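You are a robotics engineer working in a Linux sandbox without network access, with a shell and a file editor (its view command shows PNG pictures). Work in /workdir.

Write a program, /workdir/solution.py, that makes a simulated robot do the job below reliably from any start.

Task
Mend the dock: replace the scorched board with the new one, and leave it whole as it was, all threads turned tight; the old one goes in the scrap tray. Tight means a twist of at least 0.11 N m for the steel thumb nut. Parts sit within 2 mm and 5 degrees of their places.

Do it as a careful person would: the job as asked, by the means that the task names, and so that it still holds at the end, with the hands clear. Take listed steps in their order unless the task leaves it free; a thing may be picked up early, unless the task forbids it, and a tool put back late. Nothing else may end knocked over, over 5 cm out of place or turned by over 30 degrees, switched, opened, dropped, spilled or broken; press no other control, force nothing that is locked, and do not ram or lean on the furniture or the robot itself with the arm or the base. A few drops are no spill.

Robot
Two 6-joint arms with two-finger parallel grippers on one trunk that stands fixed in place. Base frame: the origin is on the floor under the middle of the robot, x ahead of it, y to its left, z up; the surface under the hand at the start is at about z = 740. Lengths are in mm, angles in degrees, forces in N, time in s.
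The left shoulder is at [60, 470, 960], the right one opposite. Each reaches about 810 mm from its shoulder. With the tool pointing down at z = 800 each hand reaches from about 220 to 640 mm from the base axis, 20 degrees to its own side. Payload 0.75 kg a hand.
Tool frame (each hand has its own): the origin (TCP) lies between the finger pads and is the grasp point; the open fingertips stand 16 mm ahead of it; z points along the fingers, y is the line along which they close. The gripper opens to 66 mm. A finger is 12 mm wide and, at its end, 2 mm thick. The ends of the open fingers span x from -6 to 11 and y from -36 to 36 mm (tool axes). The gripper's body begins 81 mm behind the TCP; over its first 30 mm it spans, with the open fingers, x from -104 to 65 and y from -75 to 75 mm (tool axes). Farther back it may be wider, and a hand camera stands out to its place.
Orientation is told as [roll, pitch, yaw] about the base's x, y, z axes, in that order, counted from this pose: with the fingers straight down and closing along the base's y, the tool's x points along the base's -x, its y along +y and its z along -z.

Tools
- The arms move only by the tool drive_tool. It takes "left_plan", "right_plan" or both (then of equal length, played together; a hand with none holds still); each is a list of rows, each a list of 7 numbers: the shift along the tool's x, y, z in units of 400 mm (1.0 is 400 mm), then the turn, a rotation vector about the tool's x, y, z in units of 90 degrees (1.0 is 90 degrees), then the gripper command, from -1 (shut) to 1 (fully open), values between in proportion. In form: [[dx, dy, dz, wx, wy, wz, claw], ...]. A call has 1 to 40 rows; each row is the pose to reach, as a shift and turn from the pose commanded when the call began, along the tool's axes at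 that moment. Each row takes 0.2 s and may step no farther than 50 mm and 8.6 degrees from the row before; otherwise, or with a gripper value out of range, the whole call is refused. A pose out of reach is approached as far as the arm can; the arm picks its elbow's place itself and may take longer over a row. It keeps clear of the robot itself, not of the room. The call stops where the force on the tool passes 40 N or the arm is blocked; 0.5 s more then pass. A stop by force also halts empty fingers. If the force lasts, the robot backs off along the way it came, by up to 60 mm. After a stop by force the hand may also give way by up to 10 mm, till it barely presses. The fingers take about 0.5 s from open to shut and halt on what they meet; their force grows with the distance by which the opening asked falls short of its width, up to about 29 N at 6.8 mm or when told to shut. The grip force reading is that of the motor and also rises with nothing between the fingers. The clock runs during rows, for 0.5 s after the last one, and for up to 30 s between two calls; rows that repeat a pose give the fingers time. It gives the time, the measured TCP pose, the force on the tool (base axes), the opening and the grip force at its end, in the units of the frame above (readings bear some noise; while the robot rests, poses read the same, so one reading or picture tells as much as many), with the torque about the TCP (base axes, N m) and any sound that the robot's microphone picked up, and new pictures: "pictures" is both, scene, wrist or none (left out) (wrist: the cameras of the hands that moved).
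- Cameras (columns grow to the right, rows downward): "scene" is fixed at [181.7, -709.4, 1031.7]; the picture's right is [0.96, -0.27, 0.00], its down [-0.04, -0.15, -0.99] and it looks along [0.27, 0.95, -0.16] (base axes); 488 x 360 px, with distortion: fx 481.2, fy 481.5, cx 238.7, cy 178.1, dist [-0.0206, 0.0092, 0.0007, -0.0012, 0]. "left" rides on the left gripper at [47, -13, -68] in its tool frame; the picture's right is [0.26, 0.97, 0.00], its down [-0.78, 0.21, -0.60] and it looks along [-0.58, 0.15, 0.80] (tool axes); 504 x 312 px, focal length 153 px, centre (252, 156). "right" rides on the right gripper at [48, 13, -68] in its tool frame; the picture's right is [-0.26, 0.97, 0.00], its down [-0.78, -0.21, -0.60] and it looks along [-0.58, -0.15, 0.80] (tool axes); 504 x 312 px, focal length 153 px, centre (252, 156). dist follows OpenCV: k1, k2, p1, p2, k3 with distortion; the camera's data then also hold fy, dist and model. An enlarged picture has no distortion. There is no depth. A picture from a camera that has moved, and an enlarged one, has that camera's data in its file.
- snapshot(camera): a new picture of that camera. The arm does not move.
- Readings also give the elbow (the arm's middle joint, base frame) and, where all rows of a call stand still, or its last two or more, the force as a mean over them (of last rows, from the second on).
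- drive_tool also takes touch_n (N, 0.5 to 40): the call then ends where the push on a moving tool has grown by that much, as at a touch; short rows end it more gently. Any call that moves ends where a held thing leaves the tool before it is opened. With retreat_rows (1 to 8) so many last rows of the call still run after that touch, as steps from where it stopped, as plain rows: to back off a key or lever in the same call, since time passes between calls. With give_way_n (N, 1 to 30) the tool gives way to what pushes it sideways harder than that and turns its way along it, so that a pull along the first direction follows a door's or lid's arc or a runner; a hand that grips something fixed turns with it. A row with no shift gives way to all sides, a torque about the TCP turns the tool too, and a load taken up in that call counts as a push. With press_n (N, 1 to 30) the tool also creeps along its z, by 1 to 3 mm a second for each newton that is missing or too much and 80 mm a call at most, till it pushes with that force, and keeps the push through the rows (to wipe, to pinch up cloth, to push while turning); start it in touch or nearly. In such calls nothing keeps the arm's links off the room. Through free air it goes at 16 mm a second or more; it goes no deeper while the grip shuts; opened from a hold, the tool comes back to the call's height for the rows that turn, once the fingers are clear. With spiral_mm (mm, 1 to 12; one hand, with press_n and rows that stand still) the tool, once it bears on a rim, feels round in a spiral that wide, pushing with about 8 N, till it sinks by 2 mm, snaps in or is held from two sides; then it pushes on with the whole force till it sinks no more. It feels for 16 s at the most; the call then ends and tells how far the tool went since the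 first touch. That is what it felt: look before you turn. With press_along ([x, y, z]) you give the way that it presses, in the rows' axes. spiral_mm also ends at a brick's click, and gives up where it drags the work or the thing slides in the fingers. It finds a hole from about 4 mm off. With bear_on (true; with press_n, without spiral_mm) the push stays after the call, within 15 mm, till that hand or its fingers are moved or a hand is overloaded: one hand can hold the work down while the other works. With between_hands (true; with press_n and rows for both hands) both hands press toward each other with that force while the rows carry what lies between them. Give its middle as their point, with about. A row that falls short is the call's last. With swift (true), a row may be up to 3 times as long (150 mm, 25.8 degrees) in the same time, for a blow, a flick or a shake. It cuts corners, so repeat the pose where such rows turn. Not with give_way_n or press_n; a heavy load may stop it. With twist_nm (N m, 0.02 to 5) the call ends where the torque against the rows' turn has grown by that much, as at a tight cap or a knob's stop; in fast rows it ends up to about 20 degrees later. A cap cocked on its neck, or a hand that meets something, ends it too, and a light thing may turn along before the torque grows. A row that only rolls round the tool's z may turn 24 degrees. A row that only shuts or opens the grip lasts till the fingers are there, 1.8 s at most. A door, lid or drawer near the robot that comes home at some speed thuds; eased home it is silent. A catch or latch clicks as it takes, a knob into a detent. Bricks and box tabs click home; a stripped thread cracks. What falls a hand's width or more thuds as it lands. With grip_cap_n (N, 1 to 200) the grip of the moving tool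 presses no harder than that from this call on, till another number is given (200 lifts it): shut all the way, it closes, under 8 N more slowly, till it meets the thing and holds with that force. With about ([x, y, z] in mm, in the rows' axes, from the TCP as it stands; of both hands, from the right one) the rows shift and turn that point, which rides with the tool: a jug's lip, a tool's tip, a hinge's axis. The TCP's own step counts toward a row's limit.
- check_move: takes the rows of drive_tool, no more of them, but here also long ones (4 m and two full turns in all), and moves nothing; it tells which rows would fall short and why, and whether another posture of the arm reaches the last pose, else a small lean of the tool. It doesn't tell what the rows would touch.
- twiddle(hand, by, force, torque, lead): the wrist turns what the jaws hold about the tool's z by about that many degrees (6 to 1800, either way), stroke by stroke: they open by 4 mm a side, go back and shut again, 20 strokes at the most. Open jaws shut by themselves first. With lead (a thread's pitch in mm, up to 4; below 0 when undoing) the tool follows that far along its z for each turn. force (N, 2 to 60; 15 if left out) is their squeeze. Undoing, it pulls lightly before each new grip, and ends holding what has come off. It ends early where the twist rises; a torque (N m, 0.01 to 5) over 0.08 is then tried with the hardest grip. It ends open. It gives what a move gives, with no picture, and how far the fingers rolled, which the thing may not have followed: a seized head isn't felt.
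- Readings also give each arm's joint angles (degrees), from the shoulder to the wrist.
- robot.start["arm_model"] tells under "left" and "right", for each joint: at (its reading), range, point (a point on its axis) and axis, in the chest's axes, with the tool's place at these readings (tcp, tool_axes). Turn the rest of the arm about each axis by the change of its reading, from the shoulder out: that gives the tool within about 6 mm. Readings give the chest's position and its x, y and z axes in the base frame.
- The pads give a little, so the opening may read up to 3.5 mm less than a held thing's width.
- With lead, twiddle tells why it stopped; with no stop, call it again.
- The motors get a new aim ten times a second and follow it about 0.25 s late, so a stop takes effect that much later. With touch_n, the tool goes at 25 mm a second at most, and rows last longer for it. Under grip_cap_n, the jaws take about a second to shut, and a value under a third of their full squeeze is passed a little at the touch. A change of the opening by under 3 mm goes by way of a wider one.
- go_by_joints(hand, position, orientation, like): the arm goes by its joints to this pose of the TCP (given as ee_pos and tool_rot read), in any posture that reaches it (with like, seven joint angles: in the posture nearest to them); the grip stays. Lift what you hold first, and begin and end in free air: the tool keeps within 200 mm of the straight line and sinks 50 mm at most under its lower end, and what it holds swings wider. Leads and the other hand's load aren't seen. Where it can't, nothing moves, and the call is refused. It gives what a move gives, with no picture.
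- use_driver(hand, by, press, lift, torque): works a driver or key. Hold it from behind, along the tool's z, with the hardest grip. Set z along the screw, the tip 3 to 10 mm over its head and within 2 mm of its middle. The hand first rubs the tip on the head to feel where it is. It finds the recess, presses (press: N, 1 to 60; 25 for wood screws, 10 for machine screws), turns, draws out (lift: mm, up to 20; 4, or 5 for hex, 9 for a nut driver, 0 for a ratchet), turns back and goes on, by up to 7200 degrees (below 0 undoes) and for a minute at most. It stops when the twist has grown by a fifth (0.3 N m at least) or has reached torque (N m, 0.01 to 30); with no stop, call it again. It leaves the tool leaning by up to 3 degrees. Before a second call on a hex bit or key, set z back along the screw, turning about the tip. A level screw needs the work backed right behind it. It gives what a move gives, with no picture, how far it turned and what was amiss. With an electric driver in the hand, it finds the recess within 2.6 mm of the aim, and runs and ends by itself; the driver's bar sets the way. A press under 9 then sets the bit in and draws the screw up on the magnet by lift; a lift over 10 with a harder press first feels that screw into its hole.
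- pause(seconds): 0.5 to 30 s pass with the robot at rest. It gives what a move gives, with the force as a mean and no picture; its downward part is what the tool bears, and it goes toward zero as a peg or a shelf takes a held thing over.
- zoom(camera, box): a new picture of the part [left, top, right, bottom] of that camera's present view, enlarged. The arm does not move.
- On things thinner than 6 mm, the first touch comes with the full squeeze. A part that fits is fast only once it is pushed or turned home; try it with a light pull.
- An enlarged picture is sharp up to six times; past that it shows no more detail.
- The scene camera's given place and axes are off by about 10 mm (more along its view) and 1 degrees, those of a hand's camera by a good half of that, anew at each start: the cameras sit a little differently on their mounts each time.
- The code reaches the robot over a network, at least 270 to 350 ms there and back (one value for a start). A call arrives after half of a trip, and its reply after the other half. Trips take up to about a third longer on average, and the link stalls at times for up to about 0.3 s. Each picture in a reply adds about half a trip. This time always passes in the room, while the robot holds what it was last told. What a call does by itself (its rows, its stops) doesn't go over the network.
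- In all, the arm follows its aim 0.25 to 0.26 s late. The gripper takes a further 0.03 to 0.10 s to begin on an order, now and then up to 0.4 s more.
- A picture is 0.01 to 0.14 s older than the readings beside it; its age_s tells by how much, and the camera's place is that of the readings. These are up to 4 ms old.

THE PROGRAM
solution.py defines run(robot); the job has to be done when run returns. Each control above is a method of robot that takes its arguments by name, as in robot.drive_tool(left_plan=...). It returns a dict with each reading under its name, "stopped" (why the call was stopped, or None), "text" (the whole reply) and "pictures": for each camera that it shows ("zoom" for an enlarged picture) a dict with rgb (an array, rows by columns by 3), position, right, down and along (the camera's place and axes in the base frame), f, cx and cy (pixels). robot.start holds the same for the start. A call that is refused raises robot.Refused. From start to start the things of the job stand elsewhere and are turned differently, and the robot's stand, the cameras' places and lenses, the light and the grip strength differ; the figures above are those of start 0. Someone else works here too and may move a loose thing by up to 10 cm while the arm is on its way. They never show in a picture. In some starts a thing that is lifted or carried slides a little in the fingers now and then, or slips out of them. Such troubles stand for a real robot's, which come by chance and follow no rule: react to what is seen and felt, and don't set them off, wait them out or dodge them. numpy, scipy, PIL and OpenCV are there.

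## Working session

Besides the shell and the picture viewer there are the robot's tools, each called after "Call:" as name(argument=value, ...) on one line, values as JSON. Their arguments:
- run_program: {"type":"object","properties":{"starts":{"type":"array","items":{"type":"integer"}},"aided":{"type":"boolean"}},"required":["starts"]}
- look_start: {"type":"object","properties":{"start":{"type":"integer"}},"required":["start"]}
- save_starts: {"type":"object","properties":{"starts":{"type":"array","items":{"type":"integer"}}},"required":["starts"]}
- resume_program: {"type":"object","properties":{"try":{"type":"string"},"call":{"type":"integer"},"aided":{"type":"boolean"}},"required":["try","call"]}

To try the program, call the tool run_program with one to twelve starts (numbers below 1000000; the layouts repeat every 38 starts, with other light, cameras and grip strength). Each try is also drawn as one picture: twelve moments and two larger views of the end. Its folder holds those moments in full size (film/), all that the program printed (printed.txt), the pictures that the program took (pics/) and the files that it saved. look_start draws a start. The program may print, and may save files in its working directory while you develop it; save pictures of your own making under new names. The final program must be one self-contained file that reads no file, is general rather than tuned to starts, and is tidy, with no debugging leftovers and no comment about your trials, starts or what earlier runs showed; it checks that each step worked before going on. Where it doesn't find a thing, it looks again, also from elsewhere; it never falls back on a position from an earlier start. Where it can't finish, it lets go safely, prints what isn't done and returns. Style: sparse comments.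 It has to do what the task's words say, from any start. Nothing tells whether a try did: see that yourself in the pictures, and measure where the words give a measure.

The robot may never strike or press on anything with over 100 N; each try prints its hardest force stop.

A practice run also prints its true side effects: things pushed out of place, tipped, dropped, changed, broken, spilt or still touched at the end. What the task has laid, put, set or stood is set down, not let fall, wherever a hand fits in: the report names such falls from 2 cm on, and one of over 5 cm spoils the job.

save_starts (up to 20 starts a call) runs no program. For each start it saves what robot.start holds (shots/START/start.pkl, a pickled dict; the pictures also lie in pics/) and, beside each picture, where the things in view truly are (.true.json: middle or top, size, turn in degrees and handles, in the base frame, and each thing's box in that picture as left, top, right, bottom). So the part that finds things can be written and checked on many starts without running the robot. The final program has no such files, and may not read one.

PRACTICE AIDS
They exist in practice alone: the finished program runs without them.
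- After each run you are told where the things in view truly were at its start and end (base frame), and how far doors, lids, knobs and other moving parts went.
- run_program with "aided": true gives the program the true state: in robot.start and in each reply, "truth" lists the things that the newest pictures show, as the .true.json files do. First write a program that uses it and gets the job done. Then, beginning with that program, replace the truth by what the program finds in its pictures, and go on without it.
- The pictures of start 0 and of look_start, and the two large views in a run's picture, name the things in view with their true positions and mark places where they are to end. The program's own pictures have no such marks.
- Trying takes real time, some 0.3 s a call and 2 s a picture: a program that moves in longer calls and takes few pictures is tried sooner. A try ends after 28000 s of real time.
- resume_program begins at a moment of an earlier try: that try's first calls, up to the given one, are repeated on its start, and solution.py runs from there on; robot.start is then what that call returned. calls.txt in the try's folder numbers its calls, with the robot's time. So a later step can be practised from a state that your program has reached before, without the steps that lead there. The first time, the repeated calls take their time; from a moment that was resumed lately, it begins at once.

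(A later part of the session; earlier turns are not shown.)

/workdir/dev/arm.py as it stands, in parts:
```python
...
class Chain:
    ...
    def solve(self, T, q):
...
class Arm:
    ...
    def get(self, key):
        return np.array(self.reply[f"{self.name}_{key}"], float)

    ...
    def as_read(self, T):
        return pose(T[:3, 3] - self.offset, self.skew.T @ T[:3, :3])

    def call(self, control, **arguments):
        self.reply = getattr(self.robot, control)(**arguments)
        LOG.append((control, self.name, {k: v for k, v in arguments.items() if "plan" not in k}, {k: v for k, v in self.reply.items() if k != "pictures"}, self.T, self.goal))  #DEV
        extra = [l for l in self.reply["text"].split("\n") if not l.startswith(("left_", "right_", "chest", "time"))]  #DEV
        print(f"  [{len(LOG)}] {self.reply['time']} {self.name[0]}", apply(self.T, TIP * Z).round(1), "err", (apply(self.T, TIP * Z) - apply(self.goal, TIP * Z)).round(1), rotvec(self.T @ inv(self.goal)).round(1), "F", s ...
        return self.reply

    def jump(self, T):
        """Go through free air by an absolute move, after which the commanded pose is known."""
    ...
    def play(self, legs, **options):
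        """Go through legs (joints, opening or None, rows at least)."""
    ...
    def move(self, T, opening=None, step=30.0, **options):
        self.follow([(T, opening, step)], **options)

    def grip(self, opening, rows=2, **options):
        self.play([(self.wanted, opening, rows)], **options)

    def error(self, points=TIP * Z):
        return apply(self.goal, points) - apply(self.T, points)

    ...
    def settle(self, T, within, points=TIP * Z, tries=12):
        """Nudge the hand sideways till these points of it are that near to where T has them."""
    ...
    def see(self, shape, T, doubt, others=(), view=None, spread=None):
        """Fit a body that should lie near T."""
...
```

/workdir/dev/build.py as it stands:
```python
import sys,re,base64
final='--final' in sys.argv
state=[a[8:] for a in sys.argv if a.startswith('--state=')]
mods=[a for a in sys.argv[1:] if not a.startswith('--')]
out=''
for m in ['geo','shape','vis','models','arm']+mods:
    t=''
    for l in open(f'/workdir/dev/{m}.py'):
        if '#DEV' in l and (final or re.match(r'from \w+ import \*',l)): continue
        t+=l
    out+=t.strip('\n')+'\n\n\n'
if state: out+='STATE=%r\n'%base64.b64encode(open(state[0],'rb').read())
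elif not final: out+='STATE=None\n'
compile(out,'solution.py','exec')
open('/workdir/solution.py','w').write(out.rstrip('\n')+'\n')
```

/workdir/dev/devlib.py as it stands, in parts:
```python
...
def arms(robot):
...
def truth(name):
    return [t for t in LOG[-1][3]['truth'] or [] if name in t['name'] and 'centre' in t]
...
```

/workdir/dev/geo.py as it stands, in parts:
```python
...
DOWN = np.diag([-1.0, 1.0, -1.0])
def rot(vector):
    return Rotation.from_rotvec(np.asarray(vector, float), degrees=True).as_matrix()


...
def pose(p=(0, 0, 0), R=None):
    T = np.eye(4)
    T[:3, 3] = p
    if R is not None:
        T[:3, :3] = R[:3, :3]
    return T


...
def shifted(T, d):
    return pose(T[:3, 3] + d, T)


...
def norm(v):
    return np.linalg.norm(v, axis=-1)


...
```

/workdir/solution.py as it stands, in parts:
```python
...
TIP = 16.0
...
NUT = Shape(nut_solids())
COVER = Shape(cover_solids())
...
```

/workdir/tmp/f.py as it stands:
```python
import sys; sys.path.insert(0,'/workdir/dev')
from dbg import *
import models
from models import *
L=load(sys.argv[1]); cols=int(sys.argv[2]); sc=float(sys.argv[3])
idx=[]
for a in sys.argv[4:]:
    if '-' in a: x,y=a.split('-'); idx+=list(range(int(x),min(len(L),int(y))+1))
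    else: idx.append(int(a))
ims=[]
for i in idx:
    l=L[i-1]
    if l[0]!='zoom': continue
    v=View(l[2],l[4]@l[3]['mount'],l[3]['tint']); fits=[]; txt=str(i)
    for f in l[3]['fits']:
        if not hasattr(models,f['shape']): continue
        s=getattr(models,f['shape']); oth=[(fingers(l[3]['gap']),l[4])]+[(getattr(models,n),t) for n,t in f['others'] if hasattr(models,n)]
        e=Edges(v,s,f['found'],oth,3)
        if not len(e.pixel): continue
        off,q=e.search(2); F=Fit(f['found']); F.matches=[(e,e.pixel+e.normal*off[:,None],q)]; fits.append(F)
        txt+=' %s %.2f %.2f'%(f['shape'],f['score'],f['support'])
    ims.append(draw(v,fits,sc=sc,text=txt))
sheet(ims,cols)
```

```bash
cd /workdir; sed -n '9,70p' runs/020_start3/printed.txt | cut -c1-190 | sed "s/('thu', 352.0, 279.0, 745.0, -80.0, 0), //"; cd dev; python3 ../tmp/f.py 020_start3 3 1 412-456
```

```text
    <412> NUT 0.68 0.66 at [310.6 271.7 806.8] -40.2 tilt 0.7 moved [1.  0.3 0.3] [ 0.2  0.4 -0. ]
  [413] 616.5 l [376.7 202.5 830.3] err [-3.7  2.9 -3. ] [ 0.3  0.4 -0.4] F [-2.5  2.7  0.9] Tz -0.03 q7 0.1 gap 13.5 33.1
  [414] 618.3 l [379.3 199.  817.2] err [-1.1 -0.6  0.9] [-0.2 -0.  -0.3] F [0.4 0.8 1.4] Tz -0.02 q7 0.3 gap 13.5 32.6
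    <415> FITTED_COVER 0.81 0.76 at [379.3 148.  752.2] -90.0 tilt 0.1 moved [-0.2  2.3  0.2] [-0.   0.1 -0.1]
    <416> STUD 0.78 0.65 at [379.2 199.7 752. ] -90.0 tilt 0.0 moved [-0.2 -3.3  0. ] [-0.  0. -0.]
--- offset (0, 0)
  [417] 621.4 l [379.5 198.7 801.4] err [-0.7  0.1 -0.3] [-0.2 -0.1 -0.1] F [ 0.7 -1.1  1.3] Tz 0.01 q7 0.5 gap 13.5 33.2
  [418] 622.8 l [379.3 198.7 797.5] err [-0.9  0.1 -0.2] [-0.1  0.  -0.1] F [-0.1  0.1  0.7] Tz 0.02 q7 0.5 gap 13.5 33.1
  [419] 624.0 l [379.3 198.8 793.6] err [-0.9  0.1 -1.1] [ 0.   0.2 -0.1] F [0.3 1.6 0.4] Tz 0.04 q7 0.6 gap 13.5 33.2
  [420] 625.0 l [380.5 198.7 793.7] err [ 0.3  0.  -1. ] [-0.  -0.2  0. ] F [ 2.5 -2.1  0.3] Tz 0.03 q7 0.9 gap 13.5 32.7
  [421] 626.5 l [381.2 198.  792. ] err [ 1.  -0.6  0.3] [-0.2 -0.4 -0. ] F [1.  0.2 2. ] Tz -0.01 q7 0.9 gap 13.5 33.4
  [422] 627.9 l [379.8 198.6 790.1] err [-0.4 -0.   0.4] [-0.1 -0.4  0.1] F [ 0.2 -0.4  2.4] Tz 0.01 q7 1.0 gap 13.5 33.7
  [423] 629.2 l [380.  198.4 787.9] err [-0.3 -0.2  0.2] [-0.2 -0.4  0.1] F [ 0.7 -0.2  2.3] Tz 0.0 q7 1.1 gap 13.5 32.7
    <424> NUT 0.90 0.87 at [378.9 199.5 783.7] -40.0 tilt 0.2 moved [-0.1  0.1  0.2] [ 0.3  0.3 -0. ]
      TRUE [('thu', 379.0, 201.0, 789.0, -82.0, 1), ('doc', 379.0, 146.0, 767.0, -90.0, 1)]
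height [-0.14 -0.36 -0.34]
  [425] 631.0 l [379.3 198.3 787.4] err [-0.9 -0.4 -0.3] [-0.4 -0.3  0.2] F [-0.1  0.4  1.9] Tz -0.04 q7 0.9 gap 20.7 0.0
    <426> NUT 0.87 0.79 at [379.3 199.9 783.8] -40.0 tilt 0.6 moved [ 0.1  0.2 -0.2] [-0.   0.6 -0. ]
      TRUE [('thu', 379.0, 200.0, 789.0, -82.0, 0), ('thu', 352.0, 279.0, 745.0, -80.0, 0)]
STATE 426 nut placed
  [427] 632.7 l [377.8 199.4 785. ] err [-1.4 -0.3 -0.7] [-0.4 -0.4 -0.1] F [-1.1  0.6  1.2] Tz -0.01 q7 0.5 gap 20.7 0.0
  [428] 633.8 l [377.2 200.4 784.3] err [-2.   0.7 -1.4] [-0.2 -0.1 -0.1] F [ 1.5 -1.9 -1.1] Tz -0.06 q7 0.6 gap 20.7 0.0
  [429] 634.8 l [377.2 200.4 784.4] err [-2.   0.7 -1.3] [-0.2 -0.1 -0.1] F [-0.3  0.  -0.9] Tz -0.05 q7 0.5 gap 20.7 0.1
  [430] 635.8 l [378.1 200.7 784.5] err [-1.1  1.  -1.2] [-0.1 -0.4 -0.2] F [ 0.2 -0.2 -0.5] Tz 0.02 q7 0.7 gap 20.7 0.1
  [431] 636.9 l [379.2 199.7 784.4] err [-0.  -0.  -1.3] [-0.3 -0.7  0.1] F [ 2.2 -1.3 -1.4] Tz 0.0 q7 1.0 gap 20.7 0.0
  [432] 639.6 l [379.6 199.6 784.6] err [ 0.4 -0.1 -1.1] [-0.4 -0.7  0. ] F [-0.7  1.3  0.1] Tz -0.02 q7 168.1 gap 20.7 0.0
  [433] 644.4 l [379.7 199.2 784.7] err [ 0.5 -0.5 -1. ] [-0.6 -0.7  0. ] F [-1.6  1.2 -0.1] Tz -0.03 q7 -168.0 gap 13.5 5.4
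    <434> NUT 0.92 0.89 at [379.  199.4 783.1] -40.0 tilt 0.2 moved [-0.2 -0.3 -0.9] [-0.2  0.1  0. ]
      TRUE [('thu', 380.0, 200.0, 789.0, -51.0, 0), ('doc', 380.0, 145.0, 767.0, -90.0, 0)]
  [435] 649.2 l [380.7 198.9 785. ] err [ 1.5 -0.8 -0.7] [-0.6 -1.   0.2] F [ 0.3  1.2 -0.5] Tz 0.03 q7 168.4 gap 21.3 0.0
  [436] 650.3 l [380.3 199.2 785.1] err [ 1.  -0.5 -0.6] [-0.5 -0.9  0.2] F [ 0.   0.4 -1.4] Tz 0.02 q7 168.5 gap 21.3 0.1
  [437] 654.5 l [380.  199.3 785.5] err [ 0.7 -0.4 -0.2] [-0.5 -0.6  0.3] F [ 1.8 -0.7  0. ] Tz 0.07 q7 -167.7 gap 13.5 5.6
    <438> NUT 0.90 0.88 at [379.6 199.3 782.7] -40.0 tilt 0.3 moved [ 0.4 -0.4 -0.7] [-0.3 -0.1 -0. ]
      TRUE [('thu', 380.0, 200.0, 788.0, -5.0, 0), ('doc', 380.0, 145.0, 767.0, -91.0, 0)]
  [439] 659.3 l [379.8 199.6 785.1] err [ 0.6 -0.1 -0.6] [-0.5 -0.6 -0.1] F [-1.1  0.3 -1. ] Tz 0.03 q7 168.0 gap 21.3 0.0
  [440] 664.1 l [379.8 199.5 785.6] err [ 0.6 -0.2 -0.1] [-0.4 -0.6  0.1] F [ 0.2 -0.9 -0.5] Tz 0.05 q7 -167.8 gap 13.5 3.8
    <441> NUT 0.92 0.90 at [379.1 199.6 781.9] -40.0 tilt 0.2 moved [-0.1 -0.1 -0.9] [-0.2 -0.1 -0. ]
      TRUE [('thu', 379.0, 200.0, 787.0, 40.0, 0), ('doc', 379.0, 145.0, 767.0, -90.0, 0)]
  [442] 669.0 l [380.1 199.1 785.7] err [ 0.9 -0.6 -0. ] [-0.6 -0.7 -0.5] F [-1.   0.4  0.5] Tz -0.02 q7 167.5 gap 20.4 0.2
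  [443] 673.6 l [379.6 199.5 785.5] err [ 0.3 -0.2 -0.2] [-0.5 -0.6  0.3] F [ 1.2 -0.9  0.9] Tz 0.09 q7 -167.7 gap 13.5 5.8
    <444> NUT 0.90 0.86 at [378.9 199.7 781.1] -40.0 tilt 0.4 moved [-0.3 -0.  -1.1] [-0.3 -0.3  0. ]
      TRUE [('thu', 379.0, 200.0, 787.0, 86.0, 0), ('doc', 379.0, 145.0, 767.0, -90.0, 0)]
  [445] 678.4 l [379.9 199.4 785.5] err [ 0.7 -0.3 -0.2] [-0.5 -0.8 -0.3] F [ 0.7 -0.2 -0.4] Tz -0.02 q7 167.9 gap 21.3 0.1
  [446] 683.3 l [378.7 200.4 784.9] err [-0.5  0.7 -0.8] [-0.4 -0.4 -0.1] F [ 1.1 -1.  -0.3] Tz -0.01 q7 -168.2 gap 13.5 4.0
    <447> NUT 0.86 0.83 at [379.5 199.7 779.9] -40.0 tilt 0.3 moved [ 0.3  0.  -1.7] [-0.3  0.  -0. ]
      TRUE [('thu', 380.0, 200.0, 786.0, 130.0, 0), ('doc', 380.0, 145.0, 767.0, -90.0, 0)]
  [448] 688.3 l [379.7 200.2 785.2] err [ 0.5  0.5 -0.5] [-0.5 -0.6 -0.2] F [ 0.4  0.2 -0.2] Tz 0.03 q7 167.8 gap 21.6 0.1
  [449] 693.2 l [380.  199.5 785.5] err [ 0.8 -0.2 -0.2] [-0.7 -0.6 -0.1] F [ 2.3 -2.5 -0.2] Tz 0.05 q7 -168.2 gap 13.5 4.3
    <450> NUT 0.83 0.81 at [379.8 199.5 779.4] -40.0 tilt 0.4 moved [ 0.6 -0.2 -1.6] [-0.3 -0.2 -0. ]
      TRUE [('thu', 380.0, 200.0, 785.0, 174.0, 0), ('doc', 380.0, 145.0, 766.0, -90.0, 0)]
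  [451] 698.1 l [380.  199.5 785.8] err [ 0.8 -0.2  0.1] [-0.6 -0.7 -0.3] F [ 0.7 -0.2  0.4] Tz 0.08 q7 167.7 gap 21.6 0.0
  [452] 703.4 l [380.4 199.2 785.4] err [ 1.2 -0.5 -0.3] [-0.6 -0.7  0.3] F [ 0.8 -0.9  0.8] Tz 0.08 q7 -167.6 gap 14.4 4.9
    <453> NUT 0.86 0.83 at [379.9 199.3 778.5] -40.0 tilt 0.3 moved [ 0.7 -0.4 -1.9] [-0.3  0.1 -0. ]
      TRUE [('thu', 381.0, 200.0, 784.0, -79.0, 0), ('doc', 380.0, 145.0, 766.0, -90.0, 0)]
  [454] 708.3 l [380.9 199.9 785.2] err [ 1.6  0.2 -0.5] [-0.5 -0.9 -0.1] F [ 0.9 -1.3  0.3] Tz 0.0 q7 168.0 gap 21.6 0.1
  [455] 709.3 l [380.6 200.1 785.1] err [ 1.4  0.4 -0.6] [-0.6 -0.8 -0.1] F [ 1.7 -2.9 -1. ] Tz 0.02 q7 168.0 gap 21.6 0.1
  [456] 713.5 l [385.9 200.3 787.8] err [6.7 0.6 2.1] [-1.2 -0.8 40.7] F [ 1.   0.5 -0.8] Tz 0.04 q7 -127.7 gap 0.3 0.4 stopped in row 17 (left hand): the held thing left the tool; the comma
Traceback (most recent call last):
```

View /workdir/tmp/a.png

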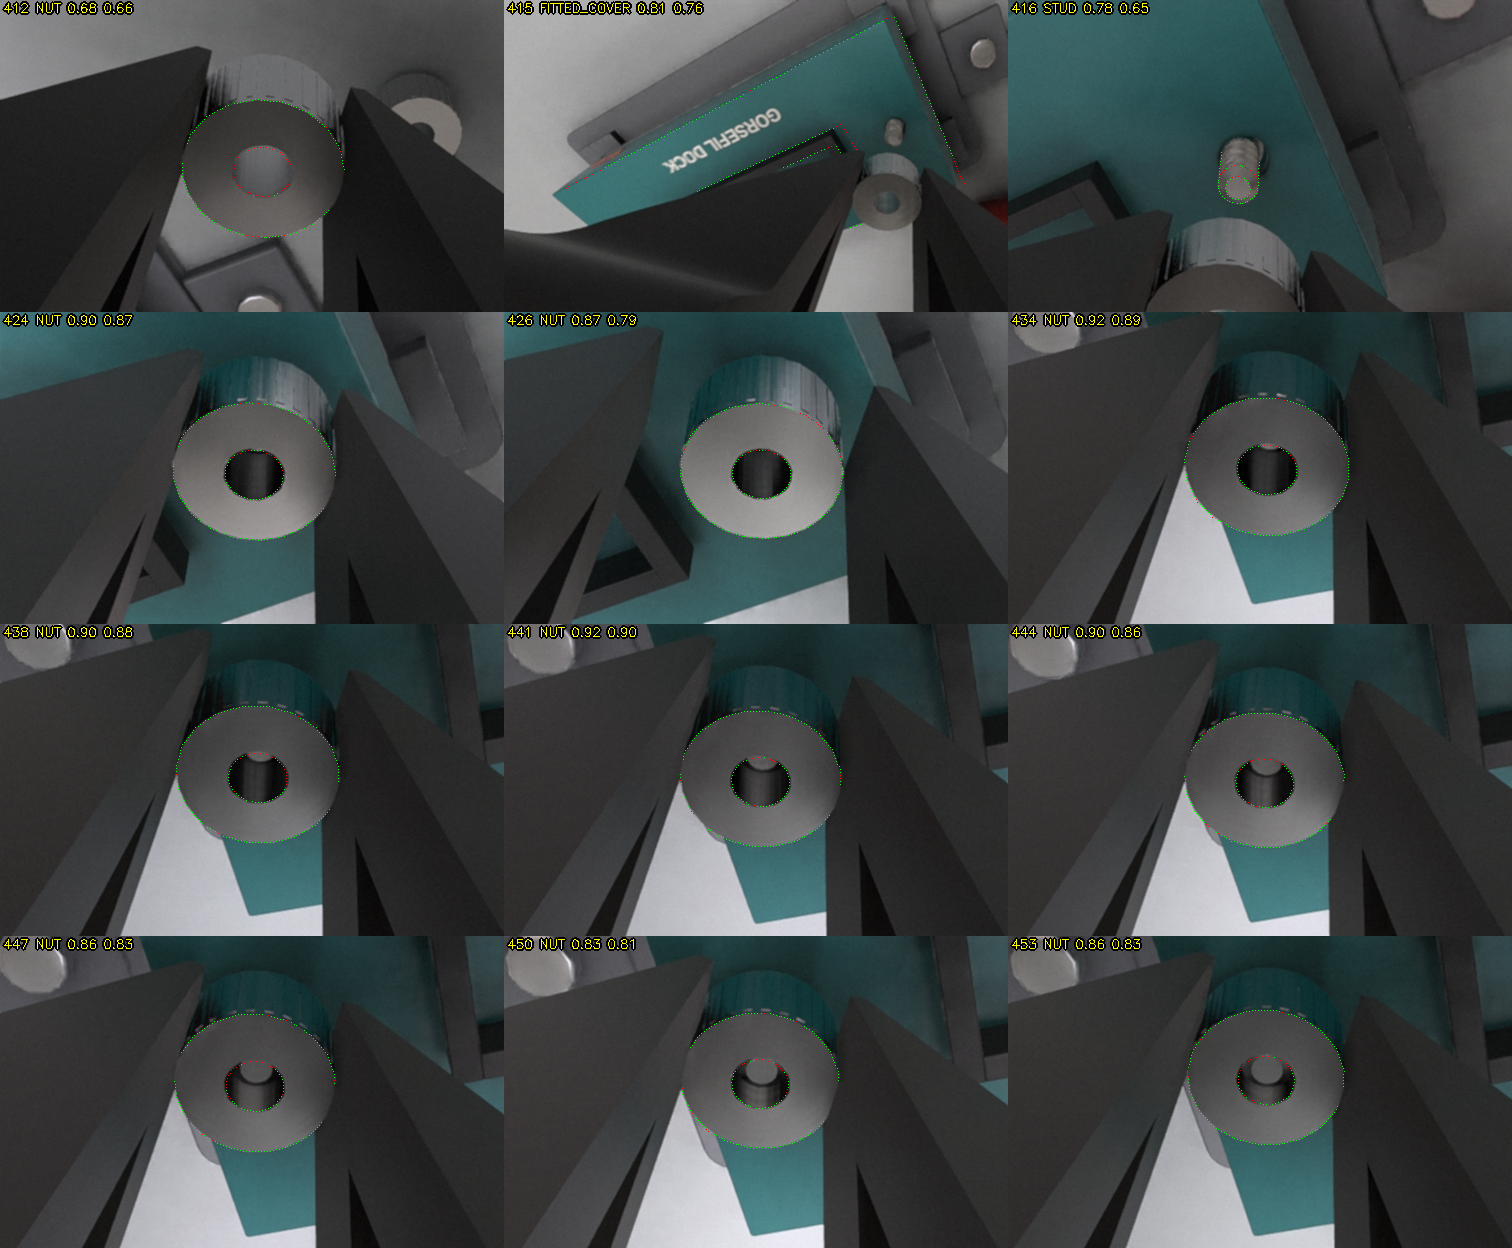

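```bash
cd /workdir/dev; cat > e13.py <<'EOF'
from devlib import *  #DEV
def job(robot):
    a,b,save,ex=arms(robot)
    D,S=ex['D'],ex['S']
    G=S@pose((0,0,1.7),DOWN)@pose((0,0,-TIP)); a.move(G); a.settle(G,1.2)
    def t(): print('     TRUE',[(*t['centre'],t['yaw'],t['tilt']) for t in truth('nut')[:1]+truth('base')])
    def stroke(q7,op,wait,rate=23,**kw):
        q=a.chain.solve(a.as_read(G),a.wanted); q0=q[5]; q[5]=a.wanted[5]; e=q.copy(); e[5]=q7
        a.goal=G@pose(R=rot((q0-q7)*Z)); a.way[1]=0
        try: a.play([(q,op,wait),(e,op,abs(q7-q[5])/rate)][wait==0:],**kw)
        except Failure: return True
    for k in range(6):
        stroke(168,21,1); a.settle(a.goal,1.5)
        stroke(-168,0,2,grip_cap_n=[5,8,12][k%3],twist_nm=.02); a.see(NUT,S@pose(-min(5,.6*k)*Z),(2,2,3,1,1,.01),[(COVER,D)]); t()
    stroke(168,21,1); a.settle(a.goal,1.5)
    save('nearly',D=D,S=S)
    stroke(-168,0,2,grip_cap_n=8,twist_nm=.02); a.see(NUT,S@pose(-5*Z),(2,2,3,1,1,.01),[(COVER,D)]); t()
    print(a.reply['text'])
    stroke(60,21,1); a.settle(a.goal,1.5); a.see(NUT,S@pose(-5*Z),(2,2,3,1,1,.01),[(COVER,D)]); t()
    save('run down',D=D,S=S)
EOF
python3 build.py devlib e13 --state=../runs/020_start3/state_426.pkl
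```

```text
(no output)
```

Call:
resume_program(try="020_start3", call=426, aided=true)

```text
start 3: the program ran to its end; ended at 724 s after 30 calls; force stops 0; side effects: none; picture: runs/021_start3/film.png
truly, at the start (base frame, mm): new board middle [263.0, 157.0, 748.0], turned 141.0 degrees; dock cover middle [380.0, 145.0, 768.0], turned -90.0 degrees; steel thumb nut middle [380.0, 200.0, 784.0], turned -90.0 degrees; steel thumb nut middle [380.0, 95.0, 784.0], turned -90.0 degrees; scrap tray top [495.0, 259.0, 744.0], turned -103.0 degrees; dock base middle [380.0, 145.0, 766.0], turned -90.0 degrees; scrap tray middle [495.0, 259.0, 750.0], turned -103.0 degrees; dock leaflet middle [689.0, 88.0, 873.0], turned -98.0 degrees
truly, at the end (base frame, mm): dock cover middle [379.0, 145.0, 768.0], turned -90.0 degrees; steel thumb nut middle [380.0, 200.0, 784.0], turned -83.0 degrees; steel thumb nut middle [352.0, 279.0, 745.0], turned -80.0 degrees; scorched board middle [497.0, 259.0, 752.0], turned -103.0 degrees; scrap tray top [495.0, 259.0, 744.0], turned -103.0 degrees; dock base middle [380.0, 145.0, 766.0], turned -90.0 degrees; scrap tray middle [495.0, 259.0, 750.0], turned -103.0 degrees; middle frame middle [490.0, -380.0, 751.0], turned -92.0 degrees; dock leaflet middle [689.0, 88.0, 873.0], turned -98.0 degrees; back shell middle [495.0, -600.0, 763.0], turned -90.0 degrees; screen unit middle [620.0, -390.0, 746.0], turned -88.0 degrees
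err [ 1.  -0.3 -0.1] [-0.6 -0.7 -0.3] F [ 0.4 -0.2 -0.8] Tz -0.04 q7 167.6 gap 21.3 0.0
  [447] 706.9 l [378.6 200.2 785.1] err [-0.6  0.5 -0.6] [-0.4 -0.4 -0.4] F [ 0.3 -0.9 -0.2] Tz 0.02 q7 -168.4 gap 13.5 9.8
    <448> NUT 0.85 0.83 at [379.1 199.7 779.1] -40.0 tilt 0.3 moved [-0.1  0.  -1.9] [-0.3 -0.1 -0. ]
     TRUE [(380.0, 200.0, 785.0, 123.0, 0), (380.0, 146.0, 766.0, -90.0, 0)]
  [449] 711.7 l [379.7 200.8 785.1] err [ 0.5  1.1 -0.6] [-0.4 -0.6 -0.2] F [-1.2  1.8  0.9] Tz -0.05 q7 167.8 gap 20.4 0.0
STATE 449 nearly
  [450] 717.4 l [380.3 200.9 785.1] err [ 1.1  1.2 -0.6] [ -1.   -0.1 103.7] F [ 2.1 -0.4  1.4] Tz -0.05 q7 -64.4 gap 13.5 5.9 stopped in row 15 (left hand): the torque grew by the amount asked; the commanded pose is now the measured one
    <451> NUT 0.88 0.83 at [379.8 198.8 778.9] -40.0 tilt 0.1 moved [ 0.6 -0.9 -0.1] [ 0.1 -0.1 -0. ]
     TRUE [(380.0, 200.0, 784.0, -84.0, 0), (380.0, 145.0, 766.0, -90.0, 0)]
time: 717.4
left_ee_pos: [380.5, 198.8, 800.1]
left_tool_rot: [1.9, 1.4, -107.4]
left_contact_force: [2.1, -0.4, 1.4]
left_wrist_torque: [0.05, 0.01, -0.05]
left_finger_gap: 13.5
left_grip_force: 5.9
left_joint angles: [41.2, 27.5, 0.0, 104.1, -2.8, 47.3, -64.4]
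left_elbow: [204.2, 344.1, 1198.9]
right_ee_pos: [278.5, -400.7, 977.0]
right_tool_rot: [-0.2, 0.6, 0.3]
right_contact_force: [-0.3, 0.3, -0.8]
right_wrist_torque: [0.0, -0.03, -0.01]
right_finger_gap: 66.0
right_grip_force: 0.0
right_joint angles: [17.6, -21.9, 0.0, 128.1, 0.0, 74.5, 17.3]
right_elbow: [6.0, -487.1, 1260.9]
left joints allow a turn about the tool's z of: [110.0, -240.0]
chest position: [-0.1, 0.1, 960.0]
chest axes: [[1.0, 0.0, 0.0], [0.0, 1.0, 0.0], [0.0, 0.0, 1.0]]
stopped in row 15 (left hand): the torque grew by the amount asked; the commanded pose is now the measured one
  [452] 720.2 l [381.6 198.2 788.2] err [ 2.4 -1.5  2.5] [-0.7 -0.7  0.4] F [-0.8  0.1  0.3] Tz -0.01 q7 60.3 gap 21.3 0.2
  [453] 721.2 l [381.6 198.2 788.5] err [ 2.4 -1.5  2.8] [-0.6 -0.7  0.5] F [ 1.  -1.1 -2.3] Tz 0.01 q7 60.4 gap 21.3 0.1
  [454] 722.3 l [381.7 198.  788.7] err [ 2.5 -1.7  3. ] [-0.7 -0.7  0.5] F [ 1.9 -2.6 -2.1] Tz 0.0 q7 60.4 gap 21.3 0.1
  [455] 723.3 l [380.4 199.  788.7] err [ 1.2 -0.7  3. ] [-0.4 -0.4  0.5] F [ 0.2  0.9 -3.1] Tz -0.03 q7 60.4 gap 21.3 0.1
    <456> NUT 0.66 0.58 at [379.1 199.4 778.7] -40.0 tilt 0.5 moved [-0.1 -0.4 -0.3] [-0.2  0.5 -0. ]
     TRUE [(380.0, 200.0, 784.0, -83.0, 0), (380.0, 145.0, 766.0, -90.0, 0)]
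STATE 456 run down
```

```bash
cd /workdir; head -36 runs/021_start3/printed.txt | cut -c1-260
```

```text
  [427] 632.7 l [378.3 198.9 785.5] err [-0.9 -0.8 -0.2] [-0.5 -0.5 -0.1] F [-0.1 -0.5  2.2] Tz 0.01 q7 0.5 gap 20.7 0.0
  [428] 635.3 l [376.7 200.2 785.1] err [-2.5  0.5 -0.6] [-0.1 -0.1 -0.3] F [0.3 0.1 0. ] Tz -0.04 q7 167.9 gap 20.7 0.1
  [429] 636.4 l [377.1 199.9 785.3] err [-2.1  0.2 -0.4] [-0.1 -0.1 -0.1] F [-2.7  1.7  0. ] Tz 0.04 q7 168.1 gap 20.7 0.0
  [430] 637.4 l [377.2 199.8 785.4] err [-2.   0.1 -0.3] [-0.2 -0.2 -0.1] F [-1.8  2.  -0.1] Tz 0.02 q7 168.1 gap 20.7 0.1
  [431] 638.4 l [379.1 199.5 785.5] err [-0.1 -0.2 -0.2] [-0.3 -0.6  0.4] F [ 1.4 -0.6 -0.5] Tz 0.02 q7 168.7 gap 20.7 0.1
  [432] 643.9 l [379.8 199.4 785.1] err [ 0.6 -0.3 -0.6] [-0.6 -0.7  0. ] F [ 0.3 -2.  -0.1] Tz 0.01 q7 -168.0 gap 13.5 5.4
    <433> NUT 0.92 0.90 at [379.2 199.6 782.8] -40.0 tilt 0.2 moved [-0.  -0.1 -1.2] [-0.2 -0.1  0. ]
     TRUE [(380.0, 200.0, 789.0, -50.0, 0), (380.0, 145.0, 767.0, -90.0, 0)]
  [434] 648.7 l [379.9 200.3 785.3] err [ 0.6  0.6 -0.4] [-0.4 -0.6  0.1] F [-0.2  0.3 -0.4] Tz 0.02 q7 168.1 gap 21.3 0.0
  [435] 656.9 l [380.  199.2 785.5] err [ 0.8 -0.5 -0.2] [-0.6 -0.6  0.5] F [-1.5 -0.2  0.2] Tz 0.04 q7 -167.4 gap 13.2 8.4
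    <436> NUT 0.91 0.88 at [379.4 199.4 782.4] -40.0 tilt 0.4 moved [ 0.2 -0.3 -1. ] [-0.4 -0.2  0. ]
     TRUE [(380.0, 200.0, 788.0, -6.0, 0), (379.0, 145.0, 767.0, -90.0, 0)]
  [437] 661.8 l [380.2 200.  785.4] err [ 1.   0.3 -0.3] [-0.5 -0.6  0.2] F [ 1.2 -0.7 -0.5] Tz 0.0 q7 168.2 gap 21.3 0.1
  [438] 670.0 l [379.7 199.4 785.5] err [ 0.4 -0.3 -0.2] [-0.5 -0.6 -0.1] F [ 1.4 -1.3  0.1] Tz 0.05 q7 -168.1 gap 14.1 10.2
    <439> NUT 0.86 0.79 at [379.8 199.2 782.1] -40.0 tilt 0.2 moved [ 0.6 -0.5 -0.7] [-0.2  0.  -0. ]
     TRUE [(380.0, 200.0, 788.0, 21.0, 0), (380.0, 145.0, 767.0, -90.0, 0)]
  [440] 674.8 l [379.7 200.1 785.4] err [ 0.5  0.4 -0.3] [-0.4 -0.7  0. ] F [-0.9  0.3 -1.2] Tz 0.02 q7 168.1 gap 21.0 0.0
  [441] 681.2 l [379.4 199.6 785.6] err [ 0.2 -0.1 -0.1] [-0.5 -0.5  0.1] F [-0.6  0.7 -0.2] Tz 0.03 q7 -167.9 gap 13.5 5.6
    <442> NUT 0.86 0.84 at [379.5 199.4 780.8] -40.0 tilt 0.2 moved [ 0.3 -0.3 -1.4] [-0.2 -0.  -0. ]
     TRUE [(380.0, 200.0, 787.0, 41.0, 0), (380.0, 145.0, 767.0, -90.0, 0)]
  [443] 686.0 l [380.3 199.5 786. ] err [ 1.1 -0.2  0.3] [-0.5 -0.6 -0.2] F [-0.8  2.2  1.2] Tz -0.03 q7 167.8 gap 20.4 0.0
  [444] 694.1 l [379.9 198.7 785.8] err [ 0.7 -1.   0.1] [-0.5 -0.8  0.2] F [-1.2  0.3  0. ] Tz -0.03 q7 -167.6 gap 13.5 5.6
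    <445> NUT 0.87 0.85 at [378.1 199.4 780.2] -40.0 tilt 0.8 moved [-1.1 -0.3 -1.4] [-0.4 -0.7 -0. ]
     TRUE [(379.0, 200.0, 786.0, 85.0, 1), (379.0, 145.0, 767.0, -90.0, 1)]
  [446] 698.7 l [380.2 199.4 785.6] err [ 1.  -0.3 -0.1] [-0.6 -0.7 -0.3] F [ 0.4 -0.2 -0.8] Tz -0.04 q7 167.6 gap 21.3 0.0
  [447] 706.9 l [378.6 200.2 785.1] err [-0.6  0.5 -0.6] [-0.4 -0.4 -0.4] F [ 0.3 -0.9 -0.2] Tz 0.02 q7 -168.4 gap 13.5 9.8
    <448> NUT 0.85 0.83 at [379.1 199.7 779.1] -40.0 tilt 0.3 moved [-0.1  0.  -1.9] [-0.3 -0.1 -0. ]
     TRUE [(380.0, 200.0, 785.0, 123.0, 0), (380.0, 146.0, 766.0, -90.0, 0)]
  [449] 711.7 l [379.7 200.8 785.1] err [ 0.5  1.1 -0.6] [-0.4 -0.6 -0.2] F [-1.2  1.8  0.9] Tz -0.05 q7 167.8 gap 20.4 0.0
STATE 449 nearly
  [450] 717.4 l [380.3 200.9 785.1] err [ 1.1  1.2 -0.6] [ -1.   -0.1 103.7] F [ 2.1 -0.4  1.4] Tz -0.05 q7 -64.4 gap 13.5 5.9 stopped in row 15 (left hand): the torque grew by the amount asked; the commanded pose is now the measured one
    <451> NUT 0.88 0.83 at [379.8 198.8 778.9] -40.0 tilt 0.1 moved [ 0.6 -0.9 -0.1] [ 0.1 -0.1 -0. ]
     TRUE [(380.0, 200.0, 784.0, -84.0, 0), (380.0, 145.0, 766.0, -90.0, 0)]
time: 717.4
left_ee_pos: [380.5, 198.8, 800.1]
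left_tool_rot: [1.9, 1.4, -107.4]
```

```bash
cd /workdir/dev; cat > e14.py <<'EOF'
from devlib import *  #DEV
def job(robot):
    a,b,save,ex=arms(robot)
    D,S=ex['D'],ex['S']
    G=S@pose((0,0,1.7),DOWN)@pose((0,0,-TIP))
    def t(): print('     TRUE',[(*t['centre'],t['yaw'],t['tilt']) for t in truth('nut')[:1]+truth('base')])
    def stroke(q7,op,wait,rate=23,**kw):
        q=a.chain.solve(a.as_read(G),a.wanted); q0=q[5]; q[5]=a.wanted[5]; e=q.copy(); e[5]=q7
        a.goal=G@pose(R=rot((q0-q7)*Z)); a.way[1]=0
        try: a.play([(q,op,wait),(e,op,max(1,abs(q7-q[5])/rate))][wait==0:],**kw)
        except Failure: return True
    stroke(-168,0,2,grip_cap_n=8,twist_nm=.02); t()
    a.call('drive_tool',left_plan=[[0,0,0,0,0,0,21/33-1]]*3); a.opening=21
    a.call('drive_tool',left_plan=[[0,0,-k*2/400,0,0,0,21/33-1] for k in range(1,11)])
    a.call('drive_tool',left_plan=[[0,0,k*1/400,0,0,0,21/33-1] for k in range(1,11)])
    a.jump(shifted(G,40*Z)); a.move(shifted(G,20*Z),step=4); a.move(shifted(G,9*Z),step=3); a.settle(a.goal,1.2); a.move(G,step=2); a.settle(G,1.2)
    a.see(NUT,S@pose(-5*Z),(2,2,3,1,1,.01),[(COVER,D)]); t()
    save('seated',D=D,S=S)
    a.grip(0,grip_cap_n=200); t()
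    q0=a.wanted[5]
    for d in list(range(1,21))+list(range(22,42,2)):
        if stroke(q0-d,0,0): break
        t()
        if norm(a.error())>3: break
    a.grip(21); print(truth('nut'))
EOF
python3 build.py devlib e14 --state=../runs/021_start3/state_449.pkl
```

```text
(no output)
```

Call:
resume_program(try="021_start3", call=449, aided=true)

```text
start 3: the program ran to its end; ended at 768 s after 41 calls; force stops 0; side effects: none; picture: runs/022_start3/film.png
truly, at the start (base frame, mm): new board middle [263.0, 157.0, 748.0], turned 141.0 degrees; dock cover middle [380.0, 145.0, 768.0], turned -90.0 degrees; steel thumb nut middle [380.0, 200.0, 784.0], turned -90.0 degrees; steel thumb nut middle [380.0, 95.0, 784.0], turned -90.0 degrees; scrap tray top [495.0, 259.0, 744.0], turned -103.0 degrees; dock base middle [380.0, 145.0, 766.0], turned -90.0 degrees; scrap tray middle [495.0, 259.0, 750.0], turned -103.0 degrees; dock leaflet middle [689.0, 88.0, 873.0], turned -98.0 degrees
truly, at the end (base frame, mm): dock cover middle [379.0, 145.0, 768.0], turned -91.0 degrees; steel thumb nut middle [381.0, 200.0, 784.0], turned -99.0 degrees; steel thumb nut middle [352.0, 279.0, 745.0], turned -80.0 degrees; scorched board middle [497.0, 259.0, 752.0], turned -103.0 degrees; scrap tray top [495.0, 259.0, 744.0], turned -103.0 degrees; dock base middle [380.0, 145.0, 766.0], turned -91.0 degrees; scrap tray middle [495.0, 259.0, 750.0], turned -103.0 degrees; middle frame middle [490.0, -380.0, 751.0], turned -92.0 degrees; dock leaflet middle [689.0, 88.0, 873.0], turned -98.0 degrees; back shell middle [495.0, -600.0, 763.0], turned -90.0 degrees; screen unit middle [620.0, -390.0, 746.0], turned -88.0 degrees
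9.3 gap 12.9 33.3
     TRUE [(380.0, 200.0, 784.0, -91.0, 0), (380.0, 145.0, 766.0, -90.0, 0)]
  [480] 756.9 l [378.8 200.5 785.8] err [-0.4  0.8  0.1] [-0.2 -0.3  0.4] F [ 2.  -0.1  4.9] Tz 0.04 q7 -20.9 gap 12.9 32.8
     TRUE [(380.0, 200.0, 784.0, -91.0, 0), (380.0, 145.0, 766.0, -90.0, 0)]
  [481] 757.9 l [378.2 200.7 785.7] err [-1.   0.9 -0. ] [-0.1 -0.1  0.4] F [-1.1  1.2 -2. ] Tz 0.01 q7 -22.9 gap 12.9 32.9
     TRUE [(380.0, 200.0, 784.0, -91.0, 0), (380.0, 145.0, 766.0, -90.0, 0)]
  [482] 758.9 l [379.4 200.2 786. ] err [0.2 0.5 0.3] [-0.2 -0.3  0.7] F [1.1 0.4 0.9] Tz 0.1 q7 -24.7 gap 12.6 33.4
     TRUE [(380.0, 199.0, 784.0, -91.0, 0), (380.0, 144.0, 766.0, -90.0, 0)]
  [483] 760.0 l [379.  200.6 786. ] err [-0.2  0.9  0.3] [-0.1 -0.2  0.9] F [-1.2  1.8 -1.6] Tz 0.08 q7 -26.5 gap 12.6 33.3
     TRUE [(380.0, 200.0, 784.0, -92.0, 0), (380.0, 145.0, 766.0, -90.0, 0)]
  [484] 761.0 l [378.6 201.1 786.5] err [-0.6  1.4  0.8] [-0.  -0.   0.8] F [-2.5  1.6 -0.9] Tz 0.08 q7 -28.7 gap 12.6 33.1
     TRUE [(380.0, 200.0, 785.0, -93.0, 0), (380.0, 145.0, 767.0, -90.0, 0)]
  [485] 762.2 l [379.3 200.9 786.3] err [0.1 1.2 0.6] [-0.  -0.3  0.9] F [-0.6  2.5  0. ] Tz 0.09 q7 -30.4 gap 12.6 32.5
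     TRUE [(380.0, 200.0, 785.0, -94.0, 0), (380.0, 145.0, 767.0, -91.0, 0)]
  [486] 763.3 l [379.4 200.9 786.2] err [0.2 1.2 0.5] [-0.1 -0.2  1.3] F [ 1.5 -1.3 -1.1] Tz 0.19 q7 -32.2 gap 12.6 32.8
     TRUE [(381.0, 200.0, 785.0, -95.0, 0), (380.0, 145.0, 767.0, -91.0, 0)]
  [487] 764.5 l [379.5 201.  786. ] err [0.3 1.3 0.3] [-0.2 -0.3  0.8] F [ 1.9 -1.   1.4] Tz 0.08 q7 -34.6 gap 12.6 32.7
     TRUE [(381.0, 200.0, 784.0, -97.0, 0), (380.0, 145.0, 767.0, -91.0, 0)]
  [488] 765.5 l [379.4 201.7 786.1] err [0.2 2.  0.4] [-0.  -0.2  1.1] F [-1.6  2.1 -0.5] Tz 0.16 q7 -36.4 gap 12.6 33.5
     TRUE [(380.0, 200.0, 784.0, -98.0, 0), (380.0, 145.0, 767.0, -90.0, 0)]
  [489] 766.6 l [380.1 201.3 785.7] err [ 0.9  1.6 -0. ] [-0.2 -0.2  1.1] F [ 1.  -0.3  5. ] Tz 0.14 q7 -38.5 gap 12.6 32.7
     TRUE [(381.0, 200.0, 784.0, -99.0, 0), (380.0, 145.0, 766.0, -91.0, 0)]
  [490] 768.0 l [379.6 200.9 785.7] err [ 0.4  1.2 -0. ] [-0.1 -0.2 -0. ] F [ 0.6 -1.1  0. ] Tz 0.02 q7 -39.5 gap 20.7 0.1
[{'name': 'steel thumb nut', 'centre': [381.0, 200.0, 784.0], 'size': [15.0, 15.0, 11.0], 'yaw': -99.0, 'tilt': 0, 'foot_top_z': [779.0, 790.0]}, {'name': 'steel thumb nut', 'centre': [352.0, 279.0, 745.0], 'size': [15.0, 15.0, 11.0], 'yaw': -80.0, 'tilt': 0, 'foot_top_z': [740.0, 751.0]}]
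```

```bash
cd /workdir; head -50 runs/022_start3/printed.txt | cut -c1-160
```

```text
  [450] 718.1 l [382.7 203.1 785.7] err [ 3.5  3.4 -0. ] [-0.8 -0.3 85.9] F [ 0.6  1.4 -0.2] Tz 0.01 q7 -82.6 gap 12.3 7.2 stopped in row 14 (left hand): the to
     TRUE [(380.0, 199.0, 784.0, -82.0, 0), (380.0, 144.0, 766.0, -90.0, 0)]
  [451] 719.8 l [381.7 202.5 785.9] err [-1.  -0.5  0.2] [-0.2  0.1  0. ] F [-1.4  0.7  0.5] Tz -0.04 q7 -82.6 gap 20.4 0.0
  [452] 722.6 l [378.8 204.  797.3] err [-3.9  1.  11.6] [0.6 1.1 0. ] F [-0.1 -0.5 -3.3] Tz 0.0 q7 -82.6 gap 20.4 0.0
  [453] 725.4 l [381.9 200.8 797.4] err [-0.8 -2.3 11.7] [-0.2  0.   0. ] F [ 2.4 -1.9  1. ] Tz -0.03 q7 -82.6 gap 20.4 0.1
  [454] 727.5 l [373.9 205.9 811. ] err [ -5.3   6.2 -14.7] [1.5 1.8 0. ] F [ 0.1  0.6 -3.3] Tz -0.02 q7 0.2 gap 20.4 0.0
  [455] 729.3 l [380.4 199.4 806.3] err [ 1.2 -0.3  0.6] [-0.1  0.   0.1] F [ 0.6 -0.4  2.3] Tz 0.01 q7 0.4 gap 20.4 0.0
  [456] 731.0 l [379.7 199.4 795.3] err [ 0.5 -0.3  0.6] [-0.1  0.   0.2] F [ 0.7 -0.2  2.3] Tz 0.02 q7 0.6 gap 20.4 0.1
  [457] 732.8 l [379.1 199.5 785.9] err [-0.1 -0.2  0.2] [0.  0.2 0.1] F [0.3 0.9 1.9] Tz -0.01 q7 0.6 gap 20.4 0.0
    <458> NUT 0.86 0.77 at [379.3 198.6 778.8] -40.0 tilt 0.5 moved [ 0.1 -1.1 -0.2] [-0.   0.5 -0. ]
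     TRUE [(380.0, 199.0, 784.0, -82.0, 0), (380.0, 144.0, 766.0, -90.0, 0)]
STATE 458 seated
  [459] 734.8 l [379.  199.4 785.7] err [-0.2 -0.3 -0. ] [0.  0.2 0.1] F [0.3 0.5 4.6] Tz -0.01 q7 0.6 gap 13.5 32.8
     TRUE [(380.0, 200.0, 784.0, -82.0, 0), (380.0, 145.0, 766.0, -90.0, 0)]
  [460] 735.9 l [379.1 199.4 785.8] err [-0.1 -0.3  0.1] [-0.   0.1  0.8] F [ 2.9 -2.1  2.5] Tz 0.1 q7 0.3 gap 13.5 33.0
     TRUE [(380.0, 200.0, 784.0, -82.0, 0), (380.0, 145.0, 766.0, -90.0, 0)]
  [461] 737.0 l [379.  199.3 785.8] err [-0.2 -0.4  0.1] [-0.2 -0.1  0.6] F [ 1.2 -1.1  1.3] Tz 0.07 q7 -0.8 gap 13.5 32.7
     TRUE [(380.0, 200.0, 784.0, -83.0, 0), (380.0, 145.0, 766.0, -90.0, 0)]
  [462] 738.0 l [379.2 199.3 785.7] err [ 0.  -0.4 -0. ] [-0.2 -0.2  0.5] F [ 2.6 -2.3  3.7] Tz 0.07 q7 -1.8 gap 13.5 33.3
     TRUE [(380.0, 200.0, 784.0, -84.0, 0), (380.0, 145.0, 766.0, -90.0, 0)]
  [463] 739.1 l [378.9 200.  785.7] err [-0.3  0.3 -0. ] [-0.  -0.   0.3] F [-0.7 -0.4 -2.2] Tz 0.05 q7 -3.0 gap 13.5 32.7
     TRUE [(380.0, 200.0, 784.0, -86.0, 0), (380.0, 145.0, 766.0, -90.0, 0)]
  [464] 740.1 l [379.  200.  785.6] err [-0.2  0.3 -0.1] [-0.1 -0.1  0.4] F [ 2.5 -1.6  3.2] Tz 0.07 q7 -4.0 gap 13.5 33.2
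     TRUE [(380.0, 200.0, 784.0, -86.0, 0), (380.0, 145.0, 766.0, -90.0, 0)]
  [465] 741.1 l [379.3 199.9 785.7] err [ 0.1  0.2 -0. ] [-0.2 -0.2  0.2] F [ 1.5 -0.4  2.1] Tz 0.05 q7 -5.1 gap 13.5 33.4
     TRUE [(380.0, 200.0, 784.0, -88.0, 0), (380.0, 145.0, 766.0, -90.0, 0)]
  [466] 742.1 l [379.  200.2 786. ] err [-0.2  0.5  0.3] [-0.1 -0.   0.2] F [-0.8  1.3 -0.4] Tz -0.02 q7 -6.2 gap 13.5 33.7
     TRUE [(380.0, 200.0, 785.0, -88.0, 0), (380.0, 145.0, 767.0, -90.0, 0)]
  [467] 743.4 l [379.4 199.8 786.1] err [0.2 0.1 0.4] [-0.2 -0.1  0.3] F [ 1.8 -0.4 -1.6] Tz 0.04 q7 -7.1 gap 13.5 33.1
     TRUE [(380.0, 200.0, 785.0, -89.0, 0), (380.0, 145.0, 767.0, -90.0, 0)]
  [468] 744.4 l [379.4 199.8 786. ] err [0.2 0.1 0.3] [-0.2 -0.2  0.4] F [-0.2  0.  -1.1] Tz 0.07 q7 -8.0 gap 13.5 33.1
     TRUE [(380.0, 200.0, 785.0, -90.0, 0), (380.0, 145.0, 767.0, -90.0, 0)]
  [469] 745.5 l [379.9 200.  785.7] err [ 0.7  0.3 -0. ] [-0.3 -0.2  0.5] F [ 1.9 -2.   3. ] Tz 0.1 q7 -9.0 gap 13.5 33.0
     TRUE [(381.0, 200.0, 784.0, -90.0, 0), (380.0, 145.0, 766.0, -91.0, 0)]
  [470] 746.5 l [379.4 200.4 785.7] err [ 0.2  0.7 -0. ] [-0.2 -0.1  0.6] F [-0.3 -1.  -1.6] Tz 0.07 q7 -9.9 gap 13.5 33.1
     TRUE [(380.0, 200.0, 784.0, -90.0, 0), (380.0, 145.0, 766.0, -90.0, 0)]
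  [471] 747.5 l [379.4 200.4 785.7] err [ 0.2  0.7 -0. ] [ 0.  -0.2  1. ] F [ 1.1 -0.9 -0.3] Tz 0.13 q7 -10.3 gap 13.5 32.5
     TRUE [(380.0, 200.0, 784.0, -91.0, 0), (380.0, 145.0, 767.0, -90.0, 0)]
  [472] 748.6 l [379.4 200.5 785.7] err [ 0.2  0.8 -0. ] [-0.2 -0.   0.4] F [ 0.1  1.3 -0.8] Tz 0.04 q7 -12.3 gap 13.5 33.0
     TRUE [(380.0, 200.0, 784.0, -91.0, 0), (380.0, 145.0, 766.0, -90.0, 0)]
  [473] 749.6 l [379.5 200.6 785.8] err [0.2 0.9 0.1] [-0.1 -0.2  0.8] F [ 0.6 -0.9 -0.4] Tz 0.11 q7 -12.6 gap 13.5 33.2
     TRUE [(380.0, 200.0, 784.0, -91.0, 0), (380.0, 145.0, 767.0, -90.0, 0)]
  [474] 750.6 l [379.7 200.4 785.7] err [ 0.5  0.7 -0. ] [-0.1 -0.2  0.4] F [ 1.8 -2.2  3.3] Tz 0.06 q7 -14.0 gap 13.5 33.2
     TRUE [(380.0, 200.0, 784.0, -92.0, 0), (380.0, 145.0, 766.0, -90.0, 0)]
  [475] 751.6 l [378.5 200.7 786. ] err [-0.7  1.   0.3] [ 0.  -0.  -0.2] F [ 0.4  1.5 -0.6] Tz -0.06 q7 -15.6 gap 13.2 33.4
     TRUE [(379.0, 200.0, 784.0, -91.0, 0), (379.0, 145.0, 767.0, -90.0, 0)]
  [476] 752.7 l [378.7 200.6 786. ] err [-0.5  0.9  0.3] [-0.  -0.   0.3] F [ 1.   0.8 -0.5] Tz 0.05 q7 -16.1 gap 13.2 33.1
     TRUE [(380.0, 200.0, 784.0, -91.0, 0), (379.0, 145.0, 767.0, -90.0, 0)]
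  [477] 753.7 l [378.7 200.2 786. ] err [-0.5  0.5  0.3] [-0.1 -0.1 -0.2] F [ 0.2 -0.3 -0.6] Tz -0.03 q7 -17.6 gap 13.2 33.2
     TRUE [(380.0, 200.0, 784.0, -91.0, 0), (380.0, 145.0, 767.0, -90.0, 0)]
```

```bash
cd /workdir/dev; cat > e15.py <<'EOF'
from devlib import *  #DEV
def job(robot):
    a,b,save,ex=arms(robot)
    D,S=ex['D'],ex['S']
    G=S@pose((0,0,1.2),DOWN)@pose((0,0,-TIP))
    def t(): print('     TRUE',[(*t['centre'],t['yaw'],t['tilt']) for t in truth('nut')[:1]+truth('base')])
    def stroke(q7,op,wait,rate=23,**kw):
        q=a.chain.solve(a.as_read(G),a.wanted); q0=q[5]; q[5]=a.wanted[5]; e=q.copy(); e[5]=q7
        a.goal=G@pose(R=rot((q0-q7)*Z)); a.way[1]=0
        try: a.play([(q,op,wait),(e,op,max(1,abs(q7-q[5])/rate))][wait==0:],**kw)
        except Failure: return True
    def raw(deg,op,rate,**kw):
        n=int(np.ceil(abs(deg)/rate))
        a.call('drive_tool',left_plan=[[0,0,0,0,0,0,op/33-1]]*2+[[0,0,0,0,0,deg*k/n/90,op/33-1] for k in range(1,n+1)],**kw); a.opening=op
    stroke(30,21,1)
    for tw in (.06,.1,.14,.18,.22,.26,.3,.35,.4,.5):
        print('twist',tw)
        raw(60,0,4,twist_nm=tw,grip_cap_n=200); t()
        raw(a.get('joint angles')[6]-30,21,20); t()
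        if norm(a.error()[:2])>2.5:
            a.call('drive_tool',left_plan=[[0,0,-k*5/400,0,0,0,21/33-1] for k in range(1,9)])
            a.jump(shifted(G,50*Z)); a.move(shifted(G,20*Z),step=4); a.move(shifted(G,9*Z),step=3); a.settle(a.goal,1.2); a.move(G,step=2); a.settle(G,1.2); stroke(30,21,1)
EOF
python3 build.py devlib e15 --state=../runs/022_start3/state_458.pkl
```

```text
(no output)
```

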